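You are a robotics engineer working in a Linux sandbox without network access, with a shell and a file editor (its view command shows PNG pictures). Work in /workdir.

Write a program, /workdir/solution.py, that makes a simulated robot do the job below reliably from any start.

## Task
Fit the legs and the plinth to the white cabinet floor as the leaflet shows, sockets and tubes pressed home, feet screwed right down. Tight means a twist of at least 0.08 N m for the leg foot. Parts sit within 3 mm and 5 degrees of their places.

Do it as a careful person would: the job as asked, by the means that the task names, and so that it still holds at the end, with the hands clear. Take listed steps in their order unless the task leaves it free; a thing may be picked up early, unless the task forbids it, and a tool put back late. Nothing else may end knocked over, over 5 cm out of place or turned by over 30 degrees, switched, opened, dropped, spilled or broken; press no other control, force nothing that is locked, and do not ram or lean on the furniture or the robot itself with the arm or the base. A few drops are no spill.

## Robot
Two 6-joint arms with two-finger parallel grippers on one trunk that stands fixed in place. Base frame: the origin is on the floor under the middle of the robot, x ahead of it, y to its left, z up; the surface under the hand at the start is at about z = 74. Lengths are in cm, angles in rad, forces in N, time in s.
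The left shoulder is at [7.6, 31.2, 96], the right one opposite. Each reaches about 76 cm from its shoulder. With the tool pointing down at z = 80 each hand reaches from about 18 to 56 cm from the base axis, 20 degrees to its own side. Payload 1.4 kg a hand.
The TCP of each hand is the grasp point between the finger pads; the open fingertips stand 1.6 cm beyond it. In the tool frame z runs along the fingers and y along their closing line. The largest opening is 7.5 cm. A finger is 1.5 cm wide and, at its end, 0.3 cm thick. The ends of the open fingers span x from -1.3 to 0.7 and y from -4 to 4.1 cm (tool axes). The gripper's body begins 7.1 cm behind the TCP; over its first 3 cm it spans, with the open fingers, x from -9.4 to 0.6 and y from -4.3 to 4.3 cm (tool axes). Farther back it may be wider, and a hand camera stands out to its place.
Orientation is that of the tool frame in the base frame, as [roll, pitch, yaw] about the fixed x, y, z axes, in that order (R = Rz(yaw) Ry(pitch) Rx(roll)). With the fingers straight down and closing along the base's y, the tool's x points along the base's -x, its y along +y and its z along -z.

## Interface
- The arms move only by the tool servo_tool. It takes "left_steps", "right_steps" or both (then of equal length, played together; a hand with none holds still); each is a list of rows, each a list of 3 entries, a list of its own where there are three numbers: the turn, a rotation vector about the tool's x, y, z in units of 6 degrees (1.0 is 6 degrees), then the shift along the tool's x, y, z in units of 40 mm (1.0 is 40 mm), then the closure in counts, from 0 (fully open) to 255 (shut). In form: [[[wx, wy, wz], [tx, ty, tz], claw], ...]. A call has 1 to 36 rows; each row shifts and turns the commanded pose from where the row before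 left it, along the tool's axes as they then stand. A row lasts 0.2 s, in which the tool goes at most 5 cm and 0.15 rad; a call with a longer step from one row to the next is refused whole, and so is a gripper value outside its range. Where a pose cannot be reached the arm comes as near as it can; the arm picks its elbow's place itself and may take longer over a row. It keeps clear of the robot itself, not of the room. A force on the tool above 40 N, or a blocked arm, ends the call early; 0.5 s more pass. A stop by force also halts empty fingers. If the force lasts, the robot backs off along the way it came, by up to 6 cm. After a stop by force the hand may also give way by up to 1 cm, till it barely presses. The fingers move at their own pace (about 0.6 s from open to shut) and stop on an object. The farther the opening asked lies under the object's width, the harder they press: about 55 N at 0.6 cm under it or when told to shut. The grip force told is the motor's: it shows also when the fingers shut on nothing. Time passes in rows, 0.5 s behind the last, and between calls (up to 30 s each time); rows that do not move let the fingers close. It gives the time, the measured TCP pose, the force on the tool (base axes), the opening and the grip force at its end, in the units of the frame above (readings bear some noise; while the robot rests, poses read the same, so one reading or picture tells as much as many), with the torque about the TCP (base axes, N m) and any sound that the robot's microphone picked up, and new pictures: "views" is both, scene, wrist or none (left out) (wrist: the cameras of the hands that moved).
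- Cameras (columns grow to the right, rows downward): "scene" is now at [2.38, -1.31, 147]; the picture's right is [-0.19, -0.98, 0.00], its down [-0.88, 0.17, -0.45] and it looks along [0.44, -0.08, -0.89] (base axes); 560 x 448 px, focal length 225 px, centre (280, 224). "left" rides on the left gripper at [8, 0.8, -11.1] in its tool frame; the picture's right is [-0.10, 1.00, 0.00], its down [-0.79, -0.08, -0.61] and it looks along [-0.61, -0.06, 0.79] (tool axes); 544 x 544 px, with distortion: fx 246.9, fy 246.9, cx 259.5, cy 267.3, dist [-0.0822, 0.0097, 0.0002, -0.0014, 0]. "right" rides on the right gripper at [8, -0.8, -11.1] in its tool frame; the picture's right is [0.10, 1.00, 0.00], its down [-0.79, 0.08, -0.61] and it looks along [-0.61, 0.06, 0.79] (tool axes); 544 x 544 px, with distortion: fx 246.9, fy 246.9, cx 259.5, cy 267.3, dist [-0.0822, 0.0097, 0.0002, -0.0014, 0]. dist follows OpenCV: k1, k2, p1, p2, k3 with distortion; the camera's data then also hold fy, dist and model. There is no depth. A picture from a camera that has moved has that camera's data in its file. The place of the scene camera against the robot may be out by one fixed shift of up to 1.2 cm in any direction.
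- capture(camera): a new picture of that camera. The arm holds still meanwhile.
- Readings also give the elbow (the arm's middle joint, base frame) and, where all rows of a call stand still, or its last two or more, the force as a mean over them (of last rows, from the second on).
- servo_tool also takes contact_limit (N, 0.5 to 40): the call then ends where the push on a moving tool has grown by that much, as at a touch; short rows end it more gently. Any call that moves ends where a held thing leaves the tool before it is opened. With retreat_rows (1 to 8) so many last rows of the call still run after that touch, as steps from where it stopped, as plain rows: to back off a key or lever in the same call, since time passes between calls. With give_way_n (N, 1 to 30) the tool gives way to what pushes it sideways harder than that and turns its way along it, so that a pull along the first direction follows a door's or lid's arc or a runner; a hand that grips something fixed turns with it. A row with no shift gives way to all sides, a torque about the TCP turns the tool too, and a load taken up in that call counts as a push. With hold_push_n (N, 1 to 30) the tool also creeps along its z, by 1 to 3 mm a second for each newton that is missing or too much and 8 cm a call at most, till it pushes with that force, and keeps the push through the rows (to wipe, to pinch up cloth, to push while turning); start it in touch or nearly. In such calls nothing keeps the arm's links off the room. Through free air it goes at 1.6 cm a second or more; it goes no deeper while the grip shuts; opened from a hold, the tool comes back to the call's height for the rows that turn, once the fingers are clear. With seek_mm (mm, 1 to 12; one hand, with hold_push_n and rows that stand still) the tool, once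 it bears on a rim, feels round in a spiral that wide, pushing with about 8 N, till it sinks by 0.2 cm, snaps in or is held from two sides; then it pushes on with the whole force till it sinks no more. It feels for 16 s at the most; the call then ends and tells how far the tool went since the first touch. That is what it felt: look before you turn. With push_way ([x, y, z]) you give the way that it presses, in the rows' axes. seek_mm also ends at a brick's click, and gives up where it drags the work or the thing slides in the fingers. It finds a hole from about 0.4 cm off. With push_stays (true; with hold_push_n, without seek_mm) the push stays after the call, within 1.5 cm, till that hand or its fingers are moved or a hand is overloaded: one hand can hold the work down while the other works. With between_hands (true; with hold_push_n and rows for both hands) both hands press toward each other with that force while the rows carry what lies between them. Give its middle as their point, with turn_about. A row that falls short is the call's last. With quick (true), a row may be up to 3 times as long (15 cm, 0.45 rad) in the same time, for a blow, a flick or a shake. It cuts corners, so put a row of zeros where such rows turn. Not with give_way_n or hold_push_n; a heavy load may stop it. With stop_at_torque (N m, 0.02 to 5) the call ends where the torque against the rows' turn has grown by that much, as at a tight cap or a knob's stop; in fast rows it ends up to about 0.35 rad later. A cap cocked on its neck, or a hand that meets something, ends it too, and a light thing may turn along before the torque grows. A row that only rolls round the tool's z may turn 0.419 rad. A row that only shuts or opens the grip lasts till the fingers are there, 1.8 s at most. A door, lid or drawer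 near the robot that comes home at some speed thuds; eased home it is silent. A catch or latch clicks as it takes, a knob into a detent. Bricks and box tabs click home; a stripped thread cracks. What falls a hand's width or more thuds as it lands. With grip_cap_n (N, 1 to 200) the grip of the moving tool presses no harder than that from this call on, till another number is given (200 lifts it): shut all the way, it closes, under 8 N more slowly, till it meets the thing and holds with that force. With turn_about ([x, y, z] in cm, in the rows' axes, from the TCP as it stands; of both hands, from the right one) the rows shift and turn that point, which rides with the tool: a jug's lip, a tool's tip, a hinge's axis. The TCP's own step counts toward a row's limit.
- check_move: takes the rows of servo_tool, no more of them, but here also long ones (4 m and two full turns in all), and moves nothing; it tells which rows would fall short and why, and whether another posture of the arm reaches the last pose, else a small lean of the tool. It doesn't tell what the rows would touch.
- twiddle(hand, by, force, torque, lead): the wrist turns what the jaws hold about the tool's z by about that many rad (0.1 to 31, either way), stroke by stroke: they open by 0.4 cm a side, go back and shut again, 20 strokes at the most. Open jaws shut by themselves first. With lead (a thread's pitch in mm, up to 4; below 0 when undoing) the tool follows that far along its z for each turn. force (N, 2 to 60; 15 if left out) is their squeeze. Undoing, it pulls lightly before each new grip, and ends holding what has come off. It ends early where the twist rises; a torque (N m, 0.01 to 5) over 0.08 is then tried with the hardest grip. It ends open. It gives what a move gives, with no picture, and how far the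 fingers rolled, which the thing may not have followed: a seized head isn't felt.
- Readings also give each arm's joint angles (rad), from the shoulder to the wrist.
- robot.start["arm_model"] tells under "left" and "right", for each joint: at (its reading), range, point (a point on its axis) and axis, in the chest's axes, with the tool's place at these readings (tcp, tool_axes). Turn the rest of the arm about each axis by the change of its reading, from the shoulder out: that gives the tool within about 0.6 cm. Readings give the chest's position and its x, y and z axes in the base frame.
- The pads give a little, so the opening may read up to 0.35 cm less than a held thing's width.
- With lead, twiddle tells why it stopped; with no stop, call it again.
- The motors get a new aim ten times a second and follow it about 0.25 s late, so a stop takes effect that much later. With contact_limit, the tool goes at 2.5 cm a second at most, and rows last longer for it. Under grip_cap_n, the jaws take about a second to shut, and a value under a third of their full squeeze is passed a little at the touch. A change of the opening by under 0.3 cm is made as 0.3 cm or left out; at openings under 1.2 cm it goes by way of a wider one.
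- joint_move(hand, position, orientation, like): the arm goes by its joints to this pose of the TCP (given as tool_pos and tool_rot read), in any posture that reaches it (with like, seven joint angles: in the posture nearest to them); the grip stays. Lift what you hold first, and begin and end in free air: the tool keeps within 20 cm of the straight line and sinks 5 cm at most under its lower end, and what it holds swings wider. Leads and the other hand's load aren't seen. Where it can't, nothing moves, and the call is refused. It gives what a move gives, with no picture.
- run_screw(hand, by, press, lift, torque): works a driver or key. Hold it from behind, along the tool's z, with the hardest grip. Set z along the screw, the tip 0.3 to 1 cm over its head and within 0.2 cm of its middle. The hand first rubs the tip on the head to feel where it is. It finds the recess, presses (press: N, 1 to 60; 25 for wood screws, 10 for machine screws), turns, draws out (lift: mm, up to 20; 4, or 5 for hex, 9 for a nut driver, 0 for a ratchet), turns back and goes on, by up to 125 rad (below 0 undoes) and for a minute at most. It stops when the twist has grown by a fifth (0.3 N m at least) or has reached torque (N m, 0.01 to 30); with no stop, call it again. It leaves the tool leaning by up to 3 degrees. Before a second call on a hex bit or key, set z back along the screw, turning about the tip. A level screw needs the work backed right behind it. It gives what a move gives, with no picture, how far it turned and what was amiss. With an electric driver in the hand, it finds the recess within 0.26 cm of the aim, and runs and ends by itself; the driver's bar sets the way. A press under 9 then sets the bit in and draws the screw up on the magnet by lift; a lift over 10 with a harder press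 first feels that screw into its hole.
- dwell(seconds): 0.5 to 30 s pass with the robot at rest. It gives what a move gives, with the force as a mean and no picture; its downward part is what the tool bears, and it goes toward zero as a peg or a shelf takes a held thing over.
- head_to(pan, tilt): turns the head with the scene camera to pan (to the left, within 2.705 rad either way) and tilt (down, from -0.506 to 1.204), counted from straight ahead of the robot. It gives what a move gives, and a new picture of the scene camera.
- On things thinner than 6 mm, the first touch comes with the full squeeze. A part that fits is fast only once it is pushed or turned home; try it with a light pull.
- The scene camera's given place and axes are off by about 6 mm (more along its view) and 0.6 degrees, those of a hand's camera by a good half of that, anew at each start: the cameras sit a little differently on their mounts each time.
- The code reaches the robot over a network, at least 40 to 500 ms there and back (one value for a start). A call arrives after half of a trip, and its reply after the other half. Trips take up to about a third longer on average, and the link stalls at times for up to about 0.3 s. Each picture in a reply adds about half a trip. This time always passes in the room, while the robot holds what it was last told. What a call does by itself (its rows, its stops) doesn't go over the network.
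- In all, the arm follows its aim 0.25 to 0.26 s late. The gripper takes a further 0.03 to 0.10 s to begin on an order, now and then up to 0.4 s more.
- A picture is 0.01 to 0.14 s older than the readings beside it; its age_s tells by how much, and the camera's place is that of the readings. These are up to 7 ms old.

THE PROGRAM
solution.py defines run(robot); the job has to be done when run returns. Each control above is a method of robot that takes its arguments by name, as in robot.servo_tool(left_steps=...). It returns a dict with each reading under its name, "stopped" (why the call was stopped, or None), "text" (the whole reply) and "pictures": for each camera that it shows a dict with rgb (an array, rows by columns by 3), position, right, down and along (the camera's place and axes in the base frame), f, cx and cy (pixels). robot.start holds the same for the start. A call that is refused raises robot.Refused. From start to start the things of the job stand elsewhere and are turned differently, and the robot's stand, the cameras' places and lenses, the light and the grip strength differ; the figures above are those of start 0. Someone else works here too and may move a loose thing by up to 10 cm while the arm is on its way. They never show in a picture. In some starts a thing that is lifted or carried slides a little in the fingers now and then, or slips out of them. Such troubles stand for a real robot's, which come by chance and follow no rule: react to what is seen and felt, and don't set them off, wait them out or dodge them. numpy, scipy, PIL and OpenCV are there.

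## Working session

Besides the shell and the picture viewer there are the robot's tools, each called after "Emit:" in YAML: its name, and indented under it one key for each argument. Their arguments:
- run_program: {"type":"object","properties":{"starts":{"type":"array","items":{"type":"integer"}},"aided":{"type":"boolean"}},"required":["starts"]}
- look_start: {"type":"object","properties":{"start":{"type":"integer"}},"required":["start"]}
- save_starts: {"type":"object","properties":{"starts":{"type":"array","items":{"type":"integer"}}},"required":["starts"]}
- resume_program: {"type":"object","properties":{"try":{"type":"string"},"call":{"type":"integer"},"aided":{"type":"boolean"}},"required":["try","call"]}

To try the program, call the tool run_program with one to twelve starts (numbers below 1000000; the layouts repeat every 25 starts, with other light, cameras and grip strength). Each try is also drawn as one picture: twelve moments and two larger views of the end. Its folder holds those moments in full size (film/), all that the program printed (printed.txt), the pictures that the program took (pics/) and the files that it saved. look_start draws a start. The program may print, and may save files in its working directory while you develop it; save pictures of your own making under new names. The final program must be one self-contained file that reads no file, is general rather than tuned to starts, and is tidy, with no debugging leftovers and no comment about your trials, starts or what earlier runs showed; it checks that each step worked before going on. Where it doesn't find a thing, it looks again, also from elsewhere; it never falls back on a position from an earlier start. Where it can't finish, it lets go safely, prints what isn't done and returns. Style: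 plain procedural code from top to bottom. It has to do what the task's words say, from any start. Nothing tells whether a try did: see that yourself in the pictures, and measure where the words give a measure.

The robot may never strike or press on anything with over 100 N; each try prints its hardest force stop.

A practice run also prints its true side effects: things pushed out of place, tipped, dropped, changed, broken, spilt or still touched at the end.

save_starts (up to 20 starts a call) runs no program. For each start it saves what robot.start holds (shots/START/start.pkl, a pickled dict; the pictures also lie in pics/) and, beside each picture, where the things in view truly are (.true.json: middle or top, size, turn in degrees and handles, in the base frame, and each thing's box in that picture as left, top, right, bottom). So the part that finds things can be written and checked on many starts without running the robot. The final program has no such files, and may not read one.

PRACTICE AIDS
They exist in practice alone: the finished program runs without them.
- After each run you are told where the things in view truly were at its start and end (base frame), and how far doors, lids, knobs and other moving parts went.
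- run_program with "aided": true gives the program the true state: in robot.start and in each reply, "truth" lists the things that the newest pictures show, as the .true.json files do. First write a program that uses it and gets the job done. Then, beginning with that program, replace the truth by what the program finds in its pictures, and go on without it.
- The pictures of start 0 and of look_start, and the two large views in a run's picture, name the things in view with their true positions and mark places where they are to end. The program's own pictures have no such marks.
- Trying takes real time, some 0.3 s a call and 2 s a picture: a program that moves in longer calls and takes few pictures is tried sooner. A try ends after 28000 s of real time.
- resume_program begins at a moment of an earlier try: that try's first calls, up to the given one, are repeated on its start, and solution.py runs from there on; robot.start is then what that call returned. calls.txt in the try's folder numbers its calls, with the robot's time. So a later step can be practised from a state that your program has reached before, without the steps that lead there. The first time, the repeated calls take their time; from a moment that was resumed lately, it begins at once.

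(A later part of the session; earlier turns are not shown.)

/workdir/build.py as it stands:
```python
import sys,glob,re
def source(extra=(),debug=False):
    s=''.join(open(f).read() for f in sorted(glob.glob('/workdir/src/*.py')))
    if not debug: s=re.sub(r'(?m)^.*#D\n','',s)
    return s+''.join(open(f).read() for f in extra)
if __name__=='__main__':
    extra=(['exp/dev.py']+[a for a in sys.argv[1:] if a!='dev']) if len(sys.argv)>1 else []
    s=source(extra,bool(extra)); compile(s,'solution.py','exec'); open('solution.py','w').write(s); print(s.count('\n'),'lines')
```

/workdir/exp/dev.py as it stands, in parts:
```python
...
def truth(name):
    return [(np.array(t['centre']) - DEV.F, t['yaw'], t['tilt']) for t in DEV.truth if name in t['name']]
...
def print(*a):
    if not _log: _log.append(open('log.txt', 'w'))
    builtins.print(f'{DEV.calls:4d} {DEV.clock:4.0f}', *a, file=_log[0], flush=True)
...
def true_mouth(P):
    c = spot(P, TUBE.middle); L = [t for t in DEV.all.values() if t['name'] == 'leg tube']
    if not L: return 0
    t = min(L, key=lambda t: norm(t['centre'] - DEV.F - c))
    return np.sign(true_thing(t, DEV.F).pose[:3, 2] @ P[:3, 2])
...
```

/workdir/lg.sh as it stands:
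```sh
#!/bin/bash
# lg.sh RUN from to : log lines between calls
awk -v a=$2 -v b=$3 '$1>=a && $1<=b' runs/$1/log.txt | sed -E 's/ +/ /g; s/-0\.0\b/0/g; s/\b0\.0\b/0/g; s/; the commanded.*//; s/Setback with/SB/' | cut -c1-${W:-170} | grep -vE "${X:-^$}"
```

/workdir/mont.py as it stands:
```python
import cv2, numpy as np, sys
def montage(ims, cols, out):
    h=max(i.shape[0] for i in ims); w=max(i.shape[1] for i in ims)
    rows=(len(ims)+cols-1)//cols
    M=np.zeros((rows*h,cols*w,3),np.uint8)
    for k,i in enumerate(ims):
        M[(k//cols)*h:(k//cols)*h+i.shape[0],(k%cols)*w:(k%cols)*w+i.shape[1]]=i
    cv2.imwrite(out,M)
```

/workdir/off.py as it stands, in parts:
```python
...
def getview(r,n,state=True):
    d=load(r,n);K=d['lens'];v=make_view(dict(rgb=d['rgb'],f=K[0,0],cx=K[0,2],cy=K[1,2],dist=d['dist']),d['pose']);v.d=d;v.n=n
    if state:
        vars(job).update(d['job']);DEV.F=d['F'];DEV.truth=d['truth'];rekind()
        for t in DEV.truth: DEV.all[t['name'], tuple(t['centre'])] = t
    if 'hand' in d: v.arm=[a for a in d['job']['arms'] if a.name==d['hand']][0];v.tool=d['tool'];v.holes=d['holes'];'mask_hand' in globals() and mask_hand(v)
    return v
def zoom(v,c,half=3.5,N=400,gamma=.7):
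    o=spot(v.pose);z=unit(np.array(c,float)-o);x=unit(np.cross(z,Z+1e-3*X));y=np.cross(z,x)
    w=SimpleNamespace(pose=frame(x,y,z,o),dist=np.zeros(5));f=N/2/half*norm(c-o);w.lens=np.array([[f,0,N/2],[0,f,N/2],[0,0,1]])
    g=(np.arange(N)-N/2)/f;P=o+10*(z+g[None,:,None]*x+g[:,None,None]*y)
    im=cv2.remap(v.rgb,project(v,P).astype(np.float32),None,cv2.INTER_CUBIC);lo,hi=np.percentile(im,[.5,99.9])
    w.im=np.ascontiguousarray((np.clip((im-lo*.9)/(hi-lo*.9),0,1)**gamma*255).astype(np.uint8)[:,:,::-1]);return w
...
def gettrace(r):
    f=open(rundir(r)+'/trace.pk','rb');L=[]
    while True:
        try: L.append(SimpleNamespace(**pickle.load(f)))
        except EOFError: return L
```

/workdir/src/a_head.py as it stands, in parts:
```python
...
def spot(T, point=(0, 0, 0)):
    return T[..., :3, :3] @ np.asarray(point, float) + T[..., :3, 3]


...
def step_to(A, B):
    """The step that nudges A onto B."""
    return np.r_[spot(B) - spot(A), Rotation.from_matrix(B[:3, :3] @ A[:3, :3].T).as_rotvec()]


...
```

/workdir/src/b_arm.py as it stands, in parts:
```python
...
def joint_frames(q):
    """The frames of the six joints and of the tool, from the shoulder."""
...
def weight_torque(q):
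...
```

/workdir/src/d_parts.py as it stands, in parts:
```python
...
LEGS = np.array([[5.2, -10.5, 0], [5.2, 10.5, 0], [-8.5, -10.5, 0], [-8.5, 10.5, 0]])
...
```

```bash
cd /workdir && cat src/f_fit.py src/g_find.py
```

```text
# ---------------------------------------------------------------- fitting shapes to pictures

def in_sight(view, points, ignore=()):
    """Which points lie in the picture, with neither the hand nor a known thing before them."""
    clear = sample(view.free, project(view, points)[None])[0] > 0.99
    eye = spot(view.pose)
    for thing in job.things + job.bench + [arm.load for arm in job.arms if arm.load]:
        if thing not in ignore and clear.any():
            into = inv(thing.pose)
            if norm(np.cross(unit(points - eye), middle(thing) - eye), axis=1).min() < thing.kind.size:
                clear &= ~blocked(thing.kind.shape, apply(into, points + 0.15 * unit(eye - points)), spot(into, eye))
    return clear


def darker(view, points, others):
    """How much darker (as a logarithm) points look than others; zero where they are hidden."""
    clear = in_sight(view, points) & in_sight(view, others)
    if clear.sum() < 3:
        return 0.0
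    light = np.median(sample(view.smooth, project(view, np.array([points[clear], others[clear]]))).mean(2), 1)
    return np.log((light[1] + 1) / (light[0] + 1))


def contrast(change, level):
    """How surely a change of colour per pixel is an edge, from 0 to 1."""
    power = np.mean(change ** 2, -1)
    return power / (power + (0.8 + 0.012 * level.mean(-1)) ** 2)


def edge_peaks(view, pixels, normals, reach):
    """Offsets and strengths of the picture's edges along each normal."""
    offsets = np.arange(-reach - 1, reach + 2)
    colours = sample(view.smooth, pixels[:, None] + offsets[:, None] * normals[:, None])
    along = normals[:, None, ::-1] * [1.2, -1.2]
    for sign in (-1, 1):
        colours += sample(view.smooth, pixels[:, None] + offsets[:, None] * normals[:, None] + sign * along)
    change = np.gradient(colours / 3, axis=1)
    size = norm(change, axis=2)
    before, here, after = size[:, :-2], size[:, 1:-1], size[:, 2:]
    fine = np.clip((after - before) / (2 * np.maximum(2 * here - before - after, 1e-6)), -0.5, 0.5)
    strength = contrast(change, colours / 3)[:, 1:-1] * (here >= before) * (here > after)
    return offsets[1:-1] + fine, strength


def spread(shifts, degrees):
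    """The steps by which a pose may be off, along and about the work frame's axes."""
    sizes = np.r_[shifts, np.array(degrees) * DEG]
    return np.diag(sizes)[sizes > 0]


def seen_edges(view, kind, pose, ignore=()):
    """Points, directions and weights (7) of a part's edges in a view; its contour counts most."""
    eye = spot(inv(pose), spot(view.pose))
    edges = outline(kind, eye)
    edges = edges[in_sight(view, apply(pose, edges[:, :3]), ignore)]
    points, ways = edges[:, :3], edges[:, 3:]
    across = np.cross(ways, unit(eye - points))
    inner = np.all([blocked(kind.shape, 3 * (points + side * unit(across)) - 2 * eye, eye) for side in (-0.03, 0.03)], 0)
    return np.c_[apply(pose, points), ways @ pose[:3, :3].T, kind.gap * norm(across, axis=1) * np.where(inner, 0.3, 1)]


def align(view, edges, pivot, spread, sharpness=0.7):
    """Move edges onto those of a picture. The rows of spread are the steps by which they may be off.

    Gives the amount of each step, the share of the edges that were found, and the amounts' information.
    """
    amounts, points, weights = np.zeros(len(spread)), edges[:, :3] - pivot, edges[:, 6]
    if weights.sum() < 2:
        return amounts, 0.0, np.eye(len(spread))
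    for stage in range(3):
        pixels, rates = jacobian(lambda a: project(view, apply(nudged(shift(pivot), a @ spread), points)), amounts)
        along = project(view, apply(nudged(shift(pivot), amounts @ spread), points + 0.01 * edges[:, 3:6])) - pixels
        normals = unit(along)[:, ::-1] * [1, -1]
        slope = np.einsum("na,nak->nk", normals, rates)
        reach = int(np.clip(2.5 * norm(slope, axis=1).max(), 4, 40)) if stage == 0 else 5
        offsets, strength = edge_peaks(view, pixels, normals, reach)
        blur = max(1.3, sharpness, reach / 10)
        steps = np.zeros((1, len(spread)))
        if stage == 0:
            field = cv2.GaussianBlur(strength, (0, 1), blur) * blur * 2.5
            trials = np.random.default_rng(0).normal(size=(1500, len(spread))) * np.linspace(0, 1.3, 1500)[:, None] ** 0.4
            columns = np.clip(np.rint(trials @ slope.T).astype(int) + reach, 0, 2 * reach)
            merit = np.minimum(field, 1)[np.arange(len(edges)), columns] @ weights - 0.1 * np.sum(trials ** 2, 1)
            steps = np.r_[steps, trials[np.argsort(-merit)[:6]]]
        for width in np.geomspace(blur, sharpness, 6):
            miss = offsets - (steps @ slope.T)[..., None]
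            pull = strength * np.exp(-0.5 * (miss / width) ** 2)
            share = pull / (pull.sum(2, keepdims=True) + 0.15) * weights[:, None] * 2 / sharpness ** 2
            known = np.einsum("sn,na,nb->sab", share.sum(2), slope, slope) + np.eye(len(spread))
            wanted = np.sum(share * offsets, 2) @ slope - amounts
            steps = np.linalg.solve(known, wanted[..., None])[..., 0]
        found = pull.max(2) @ weights
        best = np.argmax(found - 0.1 * np.sum((amounts + steps) ** 2, 1))
        amounts = amounts + steps[best]
    return amounts, found[best] / weights.sum(), known[best]


def fit(view, kind, pose, spread, ignore=()):
    """Fit a part to a picture; gives its pose and the share of its edges that were found."""
    sharpness = np.hypot(0.7, kind.rough * view.lens[0, 0] / norm(spot(pose) - spot(view.pose)))
    amounts, share, _ = align(view, seen_edges(view, kind, pose, ignore), spot(pose), spread, sharpness)
    return nudged(pose, amounts @ spread), share


# ---------------------------------------------------------------- finding things
# Pictures are laid out on one map at the height of the cabinet floor. A thing is where its
# silhouettes from all these points of view cover its colour best.

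CELL = 0.2
MAP = plane_grid(np.arange(-40, 48, CELL), np.arange(-80, 80, CELL), FLOOR_TOP).astype(np.float32)


def cells(view, points):
    """Column and row of the map in which points appear."""
    eye = spot(view.pose)
    flat = eye + (points - eye) * (eye[2] - FLOOR_TOP) / np.maximum(eye[2] - points[..., 2:], 1.0)
    return ((flat - MAP[0, 0])[..., 1::-1] / CELL).astype(np.float32)


def silhouette(view, shape, pose, corner=(0, 0), size=MAP.shape[1::-1]):
    mask = np.zeros(size[::-1], np.uint8)
    for prism in shape:
        outer = cv2.convexHull(cells(view, apply(pose, rims(prism))).reshape(-1, 2))
        cv2.fillConvexPoly(mask, np.int32((outer - corner) * 16), 1, shift=4)
        if prism[7]:
            area, gap = cv2.intersectConvexConvex(*cells(view, apply(pose, rims(prism, bore=True))))
            if area > 1:
                cv2.fillConvexPoly(mask, np.int32((gap - corner) * 16), 0, shift=4)
    return mask


def widened(mask, by):
    cross = np.ones((2 * int(abs(by) / CELL) + 1,) * 2, np.uint8)
    return (cv2.dilate if by > 0 else cv2.erode)(mask.astype(np.uint8), cross) > 0


def chart(view):
    """Lay a picture out on the map: how light, warm and red each cell is, and its weight.

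    Grey is what lies between the picture's darkest shades and the cabinet floor's white.
    """
    pixels = project(view, MAP)
    colours = sample(view.smooth, pixels)
    light = colours.mean(2) + 1
    steep = unit(spot(view.pose) - MAP)[..., 2]
    view.weight = np.float32((sample(view.free, pixels) > 0.99) * np.clip(1.6 * steep - 0.6, 0, 1))
    view.board = silhouette(view, FLOOR.shape, np.eye(4))
    board = widened(view.board, -2) & (view.weight > 0.2)
    camera = view.arm.name if view.arm else "scene"
    if board.sum() * CELL ** 2 > 60:
        job.whites[camera] = np.percentile(colours[board], 70, axis=0)
    white = job.whites.get(camera, np.full(3, 180.0))
    shades = view.smooth[::4, ::4].reshape(-1, 3)
    black = np.median(shades[shades.sum(1).argsort()[len(shades) // 20:len(shades) // 7]], 0)
    grey = black + np.multiply.outer(light - black.mean(), (white - black) / (white - black).mean())
    tint = np.float32((colours - grey) / light[..., None])
    view.light = np.float32(light / white.mean())
    view.warm, view.red = tint[..., 0] - tint[..., 2], tint[..., 0] - tint[..., 1]
    return view


def agreed(views, signs):
    """The mean, over the views that see a cell, of their signs for and against."""
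    return sum(signs) / (sum(view.weight * (sign != 0) for view, sign in zip(views, signs)) + 0.2)


def edge_maps(view, row, column, half=80):
    """How surely an edge runs through each cell near one, for each of eight directions."""
    fine = (np.arange(-2 * half, 2 * half) - 0.5) * CELL / 2
    colours = sample(view.smooth, project(view, MAP[row, column] + plane_grid(fine, fine, 0)))
    pixel = norm(MAP[row, column] - spot(view.pose)) / view.lens[0, 0] / (CELL / 2)
    colours = cv2.GaussianBlur(colours, (0, 0), 0.8)
    maps = np.zeros((8, len(MAP) + 2 * half, len(MAP[0]) + 2 * half), np.float32)
    down, right = np.gradient(colours, axis=(0, 1))
    across = np.arctan2(2 * np.sum(down * right, 2), np.sum(right ** 2 - down ** 2, 2)) / 2
    change = (right * np.cos(across)[..., None] + down * np.sin(across)[..., None]) * max(pixel, 1)
    size, strength = norm(change, axis=2), contrast(change, colours)
    grid, step = np.indices(size.shape)[::-1].transpose(1, 2, 0), np.dstack([np.cos(across), np.sin(across)])
    strength *= (size >= sample(size, grid + step)) & (size >= sample(size, grid - step))
    for k in range(8):
        aligned = cv2.dilate(np.float32(strength * np.sin(across - k * np.pi / 8) ** 10), np.ones((3, 3)))
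        maps[k, row:row + 2 * half, column:column + 2 * half] = cv2.resize(
            cv2.GaussianBlur(aligned, (0, 0), 1.0), None, fx=0.5, fy=0.5, interpolation=cv2.INTER_AREA)
    return maps[:, half:-half, half:-half]


def best_match(views, signs, kind, poses, reach, edges=()):
    """Shift each pose by up to reach; give the one whose silhouettes and edges fit best."""
    best, steps = Record(merit=-np.inf), int(reach / CELL)
    limits, window = (steps, np.array(MAP.shape[1::-1]) - steps - 1), (2 * steps + 1,) * 2
    for pose in poses:
        filled, traced = np.zeros((2, *window), np.float32)
        area = 0
        for view, sign in zip(views, signs):
            extent = cells(view, apply(pose, kind.edges[::3, :3]))
            low, high = np.clip([extent.min(0) - 2, extent.max(0) + 3], *limits).astype(int)
            patch = sign[low[1] - steps:high[1] + steps, low[0] - steps:high[0] + steps]
            if (high > low).all() and patch.any():
                mask = silhouette(view, kind.shape, pose, low, high - low) * np.float32(CELL ** 2)
                filled += cv2.matchTemplate(patch, mask, cv2.TM_CCORR)
                area += np.sum(mask * abs(patch[steps:-steps, steps:-steps]))
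        for view, (maps, weight) in zip(views, edges):
            lines = outline(kind, spot(inv(pose), spot(view.pose)))
            at = cells(view, apply(pose, lines[:, :3]))
            way = cells(view, apply(pose, lines[:, :3] + kind.gap * lines[:, 3:])) - at
            column, row = np.clip(np.rint(at), *limits).astype(int).T
            lengths = np.minimum(norm(way, axis=1) * CELL, kind.gap) * weight[row, column]
            ways = np.rint(np.arctan2(way[:, 1], way[:, 0]) * 8 / np.pi).astype(int) % 8
            found = sliding_window_view(maps, window, (1, 2))[ways, row - steps, column - steps]
            traced += np.tensordot(lengths, found, 1) - 0.25 * lengths.sum()
        _, merit, _, (column, row) = cv2.minMaxLoc(filled + 4 * traced)
        if merit > best.merit:
            best = Record(kind=kind, merit=merit, edges=4 * traced[row, column], area=area,
                          pose=shift(np.array([row - steps, column - steps, 0]) * CELL) @ pose)
    return best


def spun(kind, pose, degrees):
    """A pose turned about the upright through the thing's middle."""
    centre = shift(spot(pose, kind.middle))
    return centre @ turn(Z, np.asarray(degrees) * DEG) @ inv(centre) @ pose


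def find_large(views, kind, colour, yaws):
    """The pose of a large upright thing whose colour stands out, or None."""
    signs = [np.clip(colour(view), -1, 1) * view.weight * job.table_top for view in views]
    count, _, stats, middles = cv2.connectedComponentsWithStats(np.uint8(widened(agreed(views, signs) > 0.3, -0.4)))
    if count < 2:
        return None
    column, row = middles[1 + stats[1:, 4].argmax()].astype(int)
    useful = np.argsort([-np.maximum(sign, 0).sum() for sign in signs])[:5]
    views, signs = [views[k] for k in useful], [signs[k] for k in useful]
    pose = shift((MAP[row, column] - kind.middle) * [1, 1, 0])
    for turns, reach in [(yaws, 12), (range(-12, 13, 4), 5), (range(-3, 4), 1)]:
        best = best_match(views, signs, kind, spun(kind, pose, turns), reach)
        pose = best.pose
    return pose if best.merit > 0.3 * best.area else None


def find_table(view):
    """The table ends at the first long straight edge before and beside the cabinet floor."""
    eye = spot(view.pose)
    looks = cv2.GaussianBlur(np.dstack([np.log(view.light), 2 * view.warm]), (0, 0), 2)
    xs, ys = MAP[:, 0, 0], MAP[0, :, 1]
    across, along = looks[:, abs(ys) < 56], looks[abs(xs - 14) < 34].swapaxes(0, 1)
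    ends = []
    for axis, side, line, strip in [(0, -1, xs, across), (1, -1, ys, along), (1, 1, ys, along)]:
        line = side * (eye[axis] + (line - eye[axis]) * eye[2] / (eye[2] - FLOOR_TOP))
        change = np.percentile(norm(np.gradient(strip, axis=0), axis=2), 30 - 15 * axis, axis=1)
        change *= line > FLOOR_HALF[axis] + 3
        ends.append(side * line[change >= 0.5 * change.max()].min())
    return make_kind("table", [box((ends[0], xs[-1]), ends[1:], (-3, 0))], gap=4)


def find_bench(views):
    """Find the table and what stays on it; the first view is the scene camera's."""
    table = find_table(views[0])
    job.bench = [make_thing(kind, np.eye(4)) for kind in (table, FLOOR, STOPS)] + [make_thing(TRUNK, job.base)]
    job.table_top = distance(table.shape, MAP * [1, 1, 0]) <= 0
    behind = np.float32(MAP[..., 0] > FLOOR_HALF[0] + 2)
    for kind, colour, yaws in [
            (BLOCK, lambda view: (view.red - 0.33 * view.warm - 0.045) / 0.02, range(0, 90, 15)),
            (LEAFLET, lambda view: np.minimum(0.13 - view.warm, view.light - 0.5) / 0.07 * behind, (-15, 0, 15))]:
        pose = find_large(views, kind, colour, yaws)
        if pose is not None:
            job.bench.append(make_thing(kind, pose))


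def find_plinth(views):
    """The green board is found by its colour, and its front by the dark slots."""
    pose = find_large(views, PLINTH, lambda view: (-0.04 - view.red) / 0.04, range(0, 180, 15))
    if pose is None:
        return None
    slots = np.array([[-0.7, y + dy, z] for y in (-10.5, 10.5) for dy in (-1, 0, 1) for z in (3.7, 4.5)])
    poses, darkness = [pose, pose @ shift(1.6 * X) @ turn(Z, np.pi)], [0, 0]
    for view in views:
        side = int(spot(inv(pose), spot(view.pose))[0] > 0.8)
        facing = -unit(spot(inv(poses[side]), spot(view.pose)))[0]
        darkness[side] += facing * darker(view, apply(poses[side], slots), apply(poses[side], slots + [0.7, 0, 3.5]))
    return poses[np.argmax(darkness)]


def part_signs(view, ignore=()):
    """For each cell: above zero where a small part shows, below where none does."""
    board = widened(view.board, 0.5)
    around = [cv2.morphologyEx(view.light * mask, cv2.MORPH_CLOSE, np.ones((45, 45))) for mask in (board, ~board)]
    dark = np.log(np.where(board, *around) / view.light)
    sign = np.clip((0.075 + 0.2 * dark - view.warm) / 0.07, -1, 1)
    sign[board] = np.minimum(sign, np.clip((dark - 0.2) / 0.12, -1, 1))[board]
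    known = np.zeros(sign.shape, bool)
    for thing in job.bench[3:] + job.things:
        mask = silhouette(view, thing.kind.shape, thing.pose)
        if thing.kind is BLOCK:
            sign[(mask > 0) & (sign < 0)] *= 0.3
        elif thing not in ignore:
            known |= widened(mask, 0.3 + 0.02 * thing.kind.size)
    view.unexplained = np.sqrt(view.weight) * ~known
    beyond = silhouette(view, job.bench[0].kind.shape, np.eye(4)) == 0
    return np.float32(np.where(known | beyond, np.minimum(sign, 0), sign) * view.weight)


def levels_near(place):
    """The heights at which a part near this place may rest."""
    levels = set()
    for point in place * [1, 1, 0] + 0.5 * Z + 1.5 * np.array([X, -X, Y, -Y]):
        under = [item.kind for item in job.bench if item.kind in (FLOOR, BLOCK)
                 and (abs(spot(inv(item.pose), point)) < abs(item.kind.edges[:, :3]).max(0)).all()]
        levels |= {0} if not under else {FLOOR_TOP} if under[0] is FLOOR else {3.0, 0.8}
    return levels


def mouth_sign(view, pose):
    """Above zero if a tube's mouth is at the end where this pose has it: the closed end is evenly lit."""
    eye = spot(inv(pose), spot(view.pose))
    end = TUBE.height * Z * (eye[2] > TUBE.middle[2])
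    facing = unit(eye - end)[2] * (not 0 < eye[2] < TUBE.height)
    pixel = norm(eye - end) / view.lens[0, 0] / max(abs(facing), 0.01)
    grid = plane_grid(*[np.linspace(-1.4, 1.4, 29)] * 2, 0)
    face, radii = apply(pose, end + grid), norm(grid, axis=2)
    inner, rim = radii < 1.25 - 2 * pixel, abs(radii - 1.33) < 0.05
    if pixel > 0.25 or not in_sight(view, face[inner] + 0.5 * np.sign(facing) * pose[:3, 2]).all():
        return 0.0
    light = np.log(1 + sample(cv2.GaussianBlur(view.rgb.mean(2), (0, 0), 1.0), project(view, face)))
    low, high = np.percentile(light[inner], [8, 92])
    uneven = max(high, np.percentile(light[rim], 25) - 0.08) - low
    view.uneven = (uneven, facing, 100 * pixel)  #D
    return np.sign(facing) * np.clip((uneven - 0.07 - 0.25 * pixel) / 0.06, -1, 2) * min(0.12 / pixel, 1.2) ** 2


def judge_mouth(thing, views):
    """Weigh which end of a tube is open; turn its pose end for end, and tell so, if need be."""
    for view in views:
        pose, share = fit(view, TUBE, thing.pose, spread([0.15, 0.15, 0], [0, 0, 2]), [thing])
        thing.mouth += mouth_sign(view, pose) * (share > 0.45)
        if share > 0.45 and hasattr(view, 'uneven'): mouth_note(view, pose)  #D
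    wrong = thing.mouth < 0
    if wrong:
        thing.pose, thing.mouth = thing.pose @ END_FOR_END, -thing.mouth
    return wrong


def guess_part(views, signs, row, column):
    """The small parts that may explain a spot on the map, the likeliest first."""
    place = MAP[row, column]
    worth = [abs(sign[row - 20:row + 20, column - 20:column + 20]).sum() / norm(spot(view.pose) - place)
             for view, sign in zip(views, signs)]
    useful = np.argsort(worth)[::-1][:4]
    views, signs = [views[k] for k in useful], [np.minimum(signs[k], 0.4 * signs[k]) for k in useful]
    edges = [(edge_maps(view, row, column), view.unexplained) for view in views]
    guesses = []
    for usual in (True, False):
        for level, kind in product(levels_near(place), SMALL_PARTS):
            for lie in kind.lies[:kind.rests] if usual else kind.lies[kind.rests:]:
                if level != 0.8 or (kind is FOOT and lie == (0, 0)):
                    guess = best_match(views, signs, kind, shift([*place[:2], level]) @ resting(kind, lie, 24), 3.6, edges)
                    guess = best_match(views, signs, kind, spun(kind, guess.pose, range(-12, 13, 4)), 0.6, edges)
                    depth = -gaps_to(job.bench + job.things, apply(guess.pose, kind.edges[None, :, :3]), 0).min()
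                    guess.merit -= 8 * (not usual) + 30 * max(depth - 0.4, 0)
                    guesses.append(guess)
        guesses.sort(key=lambda guess: -guess.merit)
        if guesses[0].edges > 12 * len(views) and guesses[0].merit > 1.4 * guesses[1].merit:
            break
    return guesses


def find_parts(views, region, strict=False):
    """Add the small parts that these views show in a region of the map; give the doubtful places."""
    signs = [part_signs(view) for view in views]
    untried = np.float32(widened(job.table_top, 1) & region)
    doubtful = []
    for _ in range(30):
        likely = cv2.GaussianBlur(np.maximum(agreed(views, signs), 0), (0, 0), 1.2 / CELL) * untried
        _, peak, _, (column, row) = cv2.minMaxLoc(likely)
        if peak < 0.2:
            break
        cv2.circle(untried, (column, row), int(3.5 / CELL), 0, -1)
        best, *others = guess_part(views, signs, row, column)
        rival = next((other.merit for other in others if not best.kind is other.kind is TUBE), 0)
        lead = min(best.merit, best.edges + 8) - 0.5 * best.area
        found = (lead > 25 and best.merit > rival + 15) or (lead > 9 and missing(best.kind) and not strict)
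        guess_note(found, peak, best, others, strict)  #D
        if found:
            job.things.append(make_thing(best.kind, best.pose))
            for view, sign in zip(views, signs):
                mask = widened(silhouette(view, best.kind.shape, best.pose), 0.5)
                sign[mask & (sign > 0)], view.unexplained[mask] = -0.01, 0
        elif lead > 0:
            doubtful.append(spot(best.pose, best.kind.middle))
        if all(kind.count == sum(thing.kind is kind for thing in job.things) for kind in SMALL_PARTS):
            return []
    return doubtful
```

```bash
cd /workdir && cat show.py zv.py; cat > t.py <<'E'
exec(open('off.py').read())
L=[]
for n in [57,58,68,70,72,77,79,81,84,87,90,92]:
    v=getview('024_start9',n)
    leg=2 if n<76 else 3
    t=min(truth('leg tube'),key=lambda t:norm((t[0]-LEGS[leg])[:2]))
    w=zoom(v,t[0]+4.2*Z,3,260); cv2.putText(w.im,'%d t%d'%(n,t[2]),(5,15),0,.5,(0,0,255)); L.append(w.im)
cv2.imwrite('v/a.png',np.vstack([np.hstack(L[i:i+4]) for i in (0,4,8)]))
E
python3 t.py
```

```text
import pickle,sys,cv2,glob,numpy as np
from mont import montage
import types
if 'rec' not in sys.modules:
    sys.modules['rec']=types.ModuleType('rec');sys.modules['rec'].Record=type('Record',(types.SimpleNamespace,),{})
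def rundir(r): return sorted(glob.glob(f'/workdir/runs/{r}*'))[-1]
def load(r,n): return pickle.load(open(f'{rundir(r)}/v{n:03d}.pkl','rb'))
def img(r,n,crop=True):
    d=load(r,n);im=d['rgb'][:,:,::-1]
    if 'hand' in d: im=im[::-1,::-1][140 if crop else 0:]
    im=im.copy();cv2.putText(im,f"{n} {d['tag']}",(5,16),0,.5,(0,0,255));return im
if __name__=='__main__':
    montage([img(sys.argv[1],int(n)) for n in sys.argv[2:]],3,'v/a.png')
from off import *
# zv.py RUN half n n n : zoom on the TCP
ims=[]
for n in sys.argv[3:]:
    v=getview(sys.argv[1],int(n));w=zoom(v,spot(v.tool,[0,0,2]),float(sys.argv[2]),400,.7)
    cv2.putText(w.im,f"{n} c{v.d['call']} {v.d['tag']}",(5,16),0,.5,(0,0,255));ims.append(w.im)
montage(ims,4 if len(ims)>6 or len(ims)==4 else min(3,len(ims)),'v/a.png')
```

View /workdir/v/a.png

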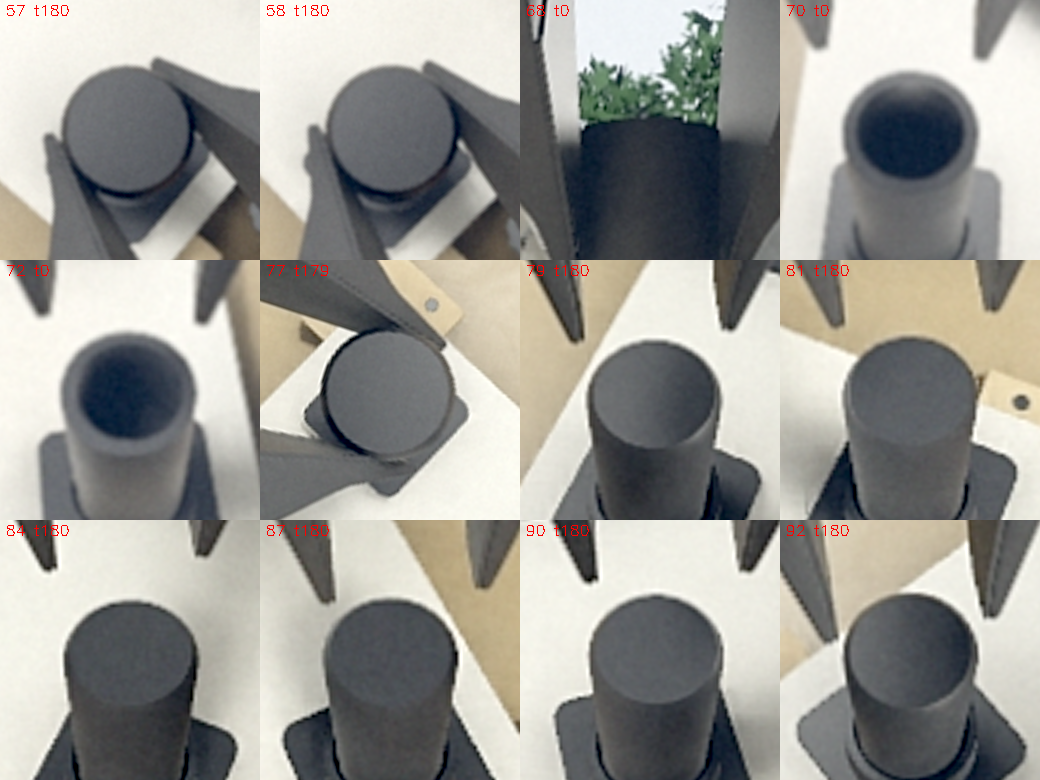

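```bash
cd /workdir && X='land|N \[' ./lg.sh 024_start13 135 165; cat > t.py <<'E'
exec(open('off.py').read())
T=gettrace('024_start13')
for t in T:
    if 154<=t.call<=164: print(t.call,t.hand,t.by[-3:],len(t.commands),'cmd0',t.commands[0],'cmdN',t.commands[-1],'\n   motor',t.motor,'tool',spot(t.tool),t.force,t.opening)
print([t.text for t in T if t.call==161][0][:900])
E
python3 t.py; sed -n 155,165p runs/024_start13/calls.txt | cut -c1-200
```

```text
 142 497 SET leg tube 1 fast True v37 0.78 [0 0 -0.1 | 0.3 0 0] <0 0 0 y-75 t0/0>
 142 497 take leg tube [13. 48. 2.] left slant 35 moves 1 cost 12
 144 511 close v38 0.72 cover 0.92 cal 0 0.00 0 [0.2 -0.3 -0.1 | 0 0 0] <1.3 0.6 -0.1 y60 t90/90>
 147 519 shut 3.11 [-2.0 1.5 0.2 | 0.2 0.3 0.3]
 149 529 in hand v39 cal 0 0.84 1 still 0.52 [0.6 -1.5 -0.4 | 0 0 -0.1] <0.4 -0.4 0.3 y104 t0/0> slid 0.56 [0.9 -1.8 -0.9 | 2.0 0.5 3.1] <1.1 -2.2 -0.2 y104 t0/2>
 149 529 hover slant 55 v39 q [-1.16 0.69 -0.01 -0.19 -0.12 0.12]
 155 541 stopped
 158 547 SB leg tube 3: a move was stopped: stopped in row 8 (left hand): the arm was blocked
 161 552 SB leg tube 3: a move was stopped: stopped in row 3 (left hand): the arm was blocked
 164 557 SB leg tube 3: a move was stopped: stopped in row 3 (left hand): the arm was blocked
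154 left ['press', 'push', 'send'] 3 cmd0 [-1.17  0.88  0.09 -0.07 -0.09  0.13] cmdN [-1.17  0.9   0.11 -0.02 -0.09  0.13] 
   motor [-1.16  0.76  0.04 -0.3  -0.11  0.13] tool [ -8.69 -10.3   10.31] [0.2, 2.5, 2.6] 3.1
156 left ['let_go', 'set_fingers', 'send'] 3 cmd0 [-1.16  0.76  0.04 -0.3  -0.11  0.13] cmdN [-1.16  0.76  0.04 -0.3  -0.11  0.13] 
   motor [-1.16  0.76  0.04 -0.3  -0.11  0.13] tool [-8.88 -9.84  9.49] [0.0, 1.9, 0.2] 4.5
157 left ['let_go', 'follow', 'send'] 8 cmd0 [-1.15  0.76  0.04 -0.29 -0.11  0.13] cmdN [-1.14  0.64 -0.03 -0.15 -0.13  0.14] 
   motor [-1.15  0.69 -0.02 -0.16 -0.11  0.13] tool [-8.89 -9.82 13.25] [0.1, 0.0, -0.6] 4.5
159 left ['free_hands', 'set_fingers', 'send'] 3 cmd0 [-1.15  0.69 -0.02 -0.16 -0.11  0.13] cmdN [-1.15  0.69 -0.02 -0.16 -0.11  0.13] 
   motor [-1.15  0.69 -0.02 -0.16 -0.11  0.13] tool [-8.83 -9.78 13.32] [-1.2, 1.1, -0.2] 5.5
160 left ['free_hands', 'follow', 'send'] 3 cmd0 [-1.15  0.69 -0.02 -0.16 -0.11  0.13] cmdN [-1.15  0.64 -0.05 -0.11 -0.11  0.13] 
   motor [-1.15  0.68 -0.03 -0.13 -0.11  0.13] tool [-8.89 -9.69 13.6 ] [0.2, -0.2, -0.7] 5.5
162 left ['free_hands', 'set_fingers', 'send'] 3 cmd0 [-1.15  0.68 -0.03 -0.13 -0.11  0.13] cmdN [-1.15  0.68 -0.03 -0.13 -0.11  0.13] 
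   motor [-1.15  0.68 -0.03 -0.13 -0.11  0.13] tool [-8.89 -9.69 13.69] [-0.1, 1.2, 0.2] 6.5
163 left ['free_hands', 'follow', 'send'] 3 cmd0 [-1.15  0.68 -0.03 -0.13 -0.11  0.13] cmdN [-1.15  0.64 -0.06 -0.09 -0.11  0.13] 
   motor [-1.15  0.68 -0.04 -0.11 -0.11  0.13] tool [-8.93 -9.61 13.66] [-0.4, 0.4, -0.2] 6.5
155 541.0 s joint_move
156 542.7 s servo_tool
157 545.7 s servo_tool
158 547.0 s joint_move
159 548.7 s servo_tool
160 550.8 s servo_tool
161 551.9 s joint_move
162 553.6 s servo_tool
163 555.7 s servo_tool
164 556.8 s joint_move
165 558.5 s servo_toolTraceback (most recent call last):
  File "/workdir/t.py", line 5, in <module>
    print([t.text for t in T if t.call==161][0][:900])
          ~~~~~~~~~~~~~~~~~~~~~~~~~~~~~~~~~~^^^
IndexError: list index out of range
```

View /workdir/runs/024_start13/film.png

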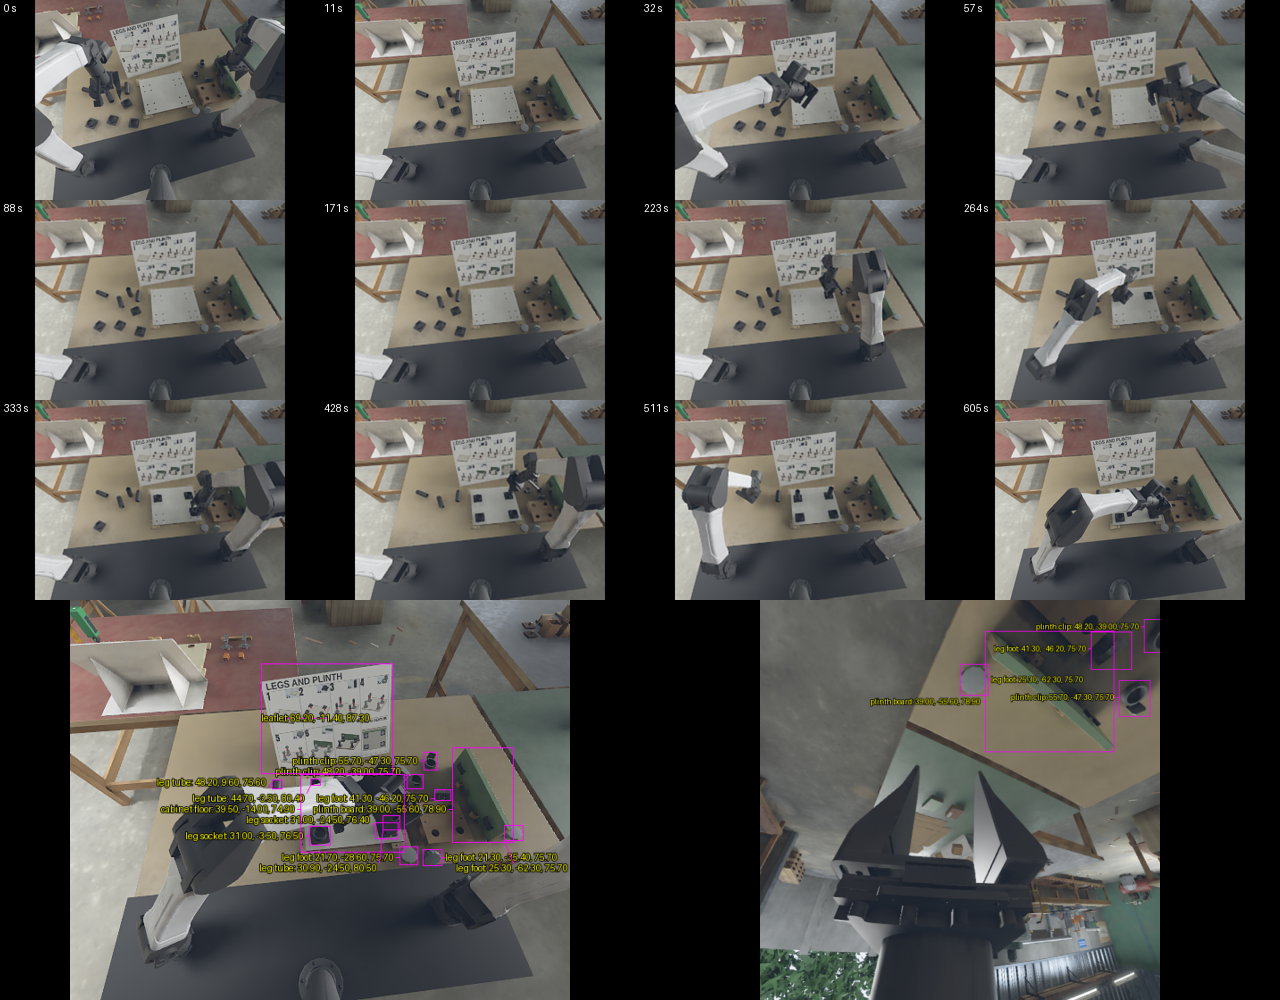

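```bash
cd /workdir; cat > t.py <<'E'
exec(open('off.py').read())
T=gettrace('024_start13')
for t in T:
    if t.call in (154,157,160): print(t.call, t.commands, t.text[:700],'\n')
for t in T:
    if t.call>163: print(t.call,t.by[-2],t.commands[-1],t.motor,t.text[:60].replace('\n',' '))
E
python3 t.py
```

```text
154 [[-1.17  0.88  0.09 -0.07 -0.09  0.13]
 [-1.17  0.9   0.11 -0.02 -0.09  0.13]
 [-1.17  0.9   0.11 -0.02 -0.09  0.13]] clock: 539.7
left_tool_pos: [29.15, -26.02, 86.59]
left_tool_rot: [3.016, 1.072, 1.712]
left_force: [0.2, 2.5, 2.6]
left_moment: [0.26, -0.01, 0.02]
left_gripper_width: 3.1
left_grip_force: 51.8
left_joint angles: [1.157, 0.759, 0.0, 1.606, -0.295, 1.457, -0.131]
left_elbow: [14.11, 11.5, 115.18]
right_tool_pos: [20.22, -62.28, 104.38]
right_tool_rot: [3.128, 0.33, 1.996]
right_force: [0.2, 0.8, 0.5]
right_moment: [0.02, -0.03, -0.02]
right_gripper_width: 4.51
right_grip_force: 0.0
right_joint angles: [-1.164, 0.204, 0.0, 1.339, 1.271, 1.55, -0.017]
right_elbow: [8.89, -36.82, 121.9]
left joints allow a turn about the tool's z of: [1.92, -2.094]
chest position: [-0.01, -0.01, 95.99]
chest ax 

157 [[-1.15  0.76  0.04 -0.29 -0.11  0.13]
 [-1.14  0.71  0.01 -0.25 -0.11  0.13]
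 [-1.14  0.69 -0.   -0.21 -0.13  0.14]
 [-1.14  0.66 -0.02 -0.17 -0.13  0.14]
 [-1.14  0.65 -0.03 -0.14 -0.13  0.14]
 [-1.14  0.64 -0.03 -0.14 -0.13  0.14]
 [-1.14  0.64 -0.03 -0.15 -0.13  0.14]
 [-1.14  0.64 -0.03 -0.15 -0.13  0.14]] clock: 545.7
left_tool_pos: [29.56, -25.81, 90.58]
left_tool_rot: [3.014, 1.065, 1.716]
left_force: [0.1, 0.0, -0.6]
left_moment: [0.04, 0.02, -0.04]
left_gripper_width: 4.5
left_grip_force: 0.0
left_joint angles: [1.15, 0.686, 0.0, 1.552, -0.161, 1.457, -0.133]
left_elbow: [13.62, 12.9, 116.42]
right_tool_pos: [20.25, -62.3, 104.39]
right_tool_rot: [3.126, 0.33, 1.998]
right_force: [-0.8, -0.3, 0.4]
right_moment: [-0.01, -0.02, -0.01]
right_gripper_width: 4.51
right_grip_force: 0.0
right_joint angles: [-1.162, 0.204, 0.0, 1.339, 1.271, 1.55, -0.017]
right_elbow: [8.9, -36.82, 121.8]
left joints allow a turn about the tool's z of: [1.92, -2.094]
chest position: [-0.0, -0.02, 95.99]
chest axe 

160 [[-1.15  0.69 -0.02 -0.16 -0.11  0.13]
 [-1.15  0.64 -0.05 -0.12 -0.11  0.13]
 [-1.15  0.64 -0.05 -0.11 -0.11  0.13]] clock: 550.8
left_tool_pos: [29.38, -25.77, 90.91]
left_tool_rot: [3.021, 1.054, 1.719]
left_force: [0.2, -0.2, -0.7]
left_moment: [-0.05, 0.02, 0.03]
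left_gripper_width: 5.5
left_grip_force: 0.1
left_joint angles: [1.152, 0.679, 0.0, 1.538, -0.131, 1.457, -0.133]
left_elbow: [13.61, 12.98, 116.49]
right_tool_pos: [20.26, -62.29, 104.38]
right_tool_rot: [3.128, 0.33, 1.998]
right_force: [-0.1, -0.5, 0.0]
right_moment: [0.0, -0.03, -0.01]
right_gripper_width: 4.51
right_grip_force: 0.0
right_joint angles: [-1.162, 0.204, 0.0, 1.339, 1.269, 1.55, -0.017]
right_elbow: [8.9, -36.8, 121.89]
left joints allow a turn about the tool's z of: [1.92, -2.094]
chest position: [-0.0, -0.02, 95.99]
chest a 

165 set_fingers [-1.15  0.68 -0.04 -0.11 -0.11  0.13] [-1.15  0.68 -0.04 -0.11 -0.11  0.13] clock: 558.5 left_tool_pos: [29.33, -25.72, 90.93] left_tool
166 follow [-1.15  0.64 -0.07 -0.08 -0.11  0.13] [-1.15  0.68 -0.04 -0.1  -0.11  0.13] clock: 560.6 left_tool_pos: [29.27, -25.55, 90.75] left_tool
168 set_fingers [-1.15  0.68 -0.04 -0.1  -0.11  0.13] [-1.15  0.68 -0.04 -0.1  -0.11  0.13] clock: 563.2 left_tool_pos: [29.25, -25.55, 90.73] left_tool
169 follow [-1.15  0.63 -0.07 -0.06 -0.11  0.13] [-1.15  0.68 -0.05 -0.08 -0.11  0.13] clock: 565.3 left_tool_pos: [29.22, -25.51, 90.79] left_tool
171 set_fingers [-1.15  0.68 -0.05 -0.08 -0.11  0.13] [-1.15  0.68 -0.05 -0.08 -0.11  0.13] clock: 568.0 left_tool_pos: [29.22, -25.51, 90.77] left_tool
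172 follow [-1.15  0.64 -0.08 -0.04 -0.11  0.13] [-1.15  0.68 -0.05 -0.07 -0.12  0.13] clock: 570.1 left_tool_pos: [29.17, -25.32, 90.69] left_tool
174 set_fingers [-1.15  0.68 -0.05 -0.07 -0.12  0.13] [-1.15  0.68 -0.05 -0.07 -0.11  0.13] clock: 572.9 left_tool_pos: [29.15, -25.32, 90.67] left_tool
175 follow [-1.15  0.63 -0.08 -0.02 -0.11  0.13] [-1.15  0.68 -0.06 -0.05 -0.12  0.13] clock: 574.9 left_tool_pos: [29.06, -25.16, 90.6] left_tool_
177 set_fingers [-1.15  0.68 -0.06 -0.05 -0.12  0.13] [-1.15  0.68 -0.06 -0.05 -0.12  0.13] clock: 577.6 left_tool_pos: [29.04, -25.17, 90.58] left_tool
178 follow [-1.15  0.63 -0.09 -0.   -0.12  0.13] [-1.15  0.67 -0.07 -0.03 -0.12  0.13] clock: 579.6 left_tool_pos: [29.01, -25.03, 90.77] left_tool
180 set_fingers [-1.15  0.67 -0.07 -0.03 -0.12  0.13] [-1.15  0.67 -0.07 -0.03 -0.12  0.13] clock: 582.3 left_tool_pos: [28.99, -25.04, 90.76] left_tool
181 follow [-1.15  0.63 -0.09  0.01 -0.12  0.13] [-1.15  0.67 -0.07 -0.01 -0.12  0.13] clock: 584.3 left_tool_pos: [28.89, -24.89, 90.65] left_tool
183 set_fingers [-1.15  0.67 -0.07 -0.01 -0.12  0.13] [-1.15  0.67 -0.07 -0.01 -0.12  0.13] clock: 587.1 left_tool_pos: [28.88, -24.89, 90.63] left_tool
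184 follow [-1.15  0.63 -0.1   0.03 -0.12  0.13] [-1.15  0.67 -0.08  0.01 -0.12  0.13] clock: 589.1 left_tool_pos: [28.85, -24.78, 90.69] left_tool
186 set_fingers [-1.15  0.67 -0.08  0.01 -0.12  0.13] [-1.15  0.67 -0.08  0.01 -0.12  0.13] clock: 591.8 left_tool_pos: [28.84, -24.78, 90.67] left_tool
187 follow [-1.15  0.63 -0.11  0.05 -0.12  0.13] [-1.15  0.67 -0.08  0.03 -0.12  0.13] clock: 593.8 left_tool_pos: [28.77, -24.66, 90.64] left_tool
189 set_fingers [-1.15  0.67 -0.08  0.03 -0.12  0.13] [-1.15  0.67 -0.08  0.03 -0.12  0.13] clock: 596.4 left_tool_pos: [28.76, -24.66, 90.62] left_tool
190 follow [-1.15  0.63 -0.11  0.07 -0.12  0.13] [-1.15  0.67 -0.09  0.05 -0.12  0.13] clock: 598.5 left_tool_pos: [28.74, -24.63, 90.82] left_tool
192 set_fingers [-1.15  0.67 -0.09  0.05 -0.12  0.13] [-1.15  0.67 -0.09  0.05 -0.12  0.13] clock: 601.1 left_tool_pos: [28.73, -24.63, 90.8] left_tool_
193 follow [-1.15  0.63 -0.12  0.08 -0.12  0.13] [-1.15  0.67 -0.1   0.06 -0.12  0.13] clock: 603.3 left_tool_pos: [28.77, -24.58, 90.86] left_tool
```

```bash
cd /workdir && cat > t.py <<'E'
exec(open('off.py').read())
import re
T=gettrace('024_start13')
print([t.text for t in T if t.call==157][0][700:])
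for s in [2,3,7,9,11,13,16,19]:
    T=gettrace('024_start%d'%s if s>3 or s==3 else '024_start2'); R=[]
    for t in T:
        A,B=joint_frames(t.motor)[6],joint_frames(t.commands[-1])[6]; d=step_to(A,B)
        R.append([t.call,norm(d[:3]),norm(t.force),'blocked' in t.text,t.by[-2]=='follow' and norm(t.effort)<1,(t.commands[-1]-t.motor)[1],weight_torque(t.motor)[1],t.lag[1][1],t.lag[0][1]])
    R=np.array(R,float); f=R[(R[:,4]>0)&(R[:,3]==0)]
    up=f[f[:,5]<-0.005]; dn=f[f[:,5]>0.005]
    print(s,'free offs',np.sort(f[:,1])[-6:],'blocked',R[R[:,3]>0][:5,1],'j2 up fit',np.polyfit(up[:,6],up[:,5]*1e3,1),'dn',np.polyfit(dn[:,6],dn[:,5]*1e3,1),'torque',f[:,6].min().round(1),f[:,6].max().round(1),'lag',R[-20,7:]*1e3)
E
python3 t.py
```

```text
s: [[1.0, 0.0, 0.0], [0.0, 1.0, 0.0], [0.0, 0.0, 1.0]]
head pan, tilt: [-0.099, 1.051]
stops so far: 2
stopped in row 8 (left hand): the arm was blocked; the commanded pose is now the measured one
2 free offs [2.77 2.98 3.   3.09 3.19 3.45] blocked [] j2 up fit [ -1.96 -12.47] dn [ 1.06 11.76] torque 5.5 14.1 lag [-3.41 -4.7 ]
3 free offs [2.68 2.88 2.9  3.26 3.36 3.82] blocked [] j2 up fit [ -0.85 -28.7 ] dn [1.32 7.35] torque 2.4 14.4 lag [ 7.71 -5.63]
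7 free offs [ 3.36  3.39  3.41  3.45  3.64 73.52] blocked [] j2 up fit [-5.08 14.19] dn [ 3.04 -4.86] torque 6.6 14.8 lag [0.19 7.8 ]
9 free offs [2.56 2.67 2.8  2.91 3.27 3.85] blocked [] j2 up fit [ -2.29 -10.05] dn [ 0.99 13.21] torque 2.4 14.1 lag [1.37 1.07]
11 free offs [3.38 3.41 3.73 3.79 3.82 5.42] blocked [14.11  0.67  0.3 ] j2 up fit [ -0.2  -28.15] dn [ 3.27 -8.69] torque 6.2 14.9 lag [0.18 2.55]
13 free offs [2.25 2.34 2.42 2.5  2.79 3.28] blocked [17.61  2.87  3.    2.96  3.16] j2 up fit [ -1.64 -14.9 ] dn [2.29 6.03] torque 2.0 13.9 lag [5.16 5.53]
16 free offs [2.92 3.   3.05 3.15 3.17 3.19] blocked [] j2 up fit [-2.63 -6.97] dn [ 1.04 11.72] torque 6.2 14.7 lag [ 9.43 -5.17]
19 free offs [3.33 3.37 3.53 3.78 3.94 4.16] blocked [5.26] j2 up fit [ -2.13 -14.02] dn [ 0.68 15.65] torque 5.8 14.9 lag [ 9.84 -8.96]
```

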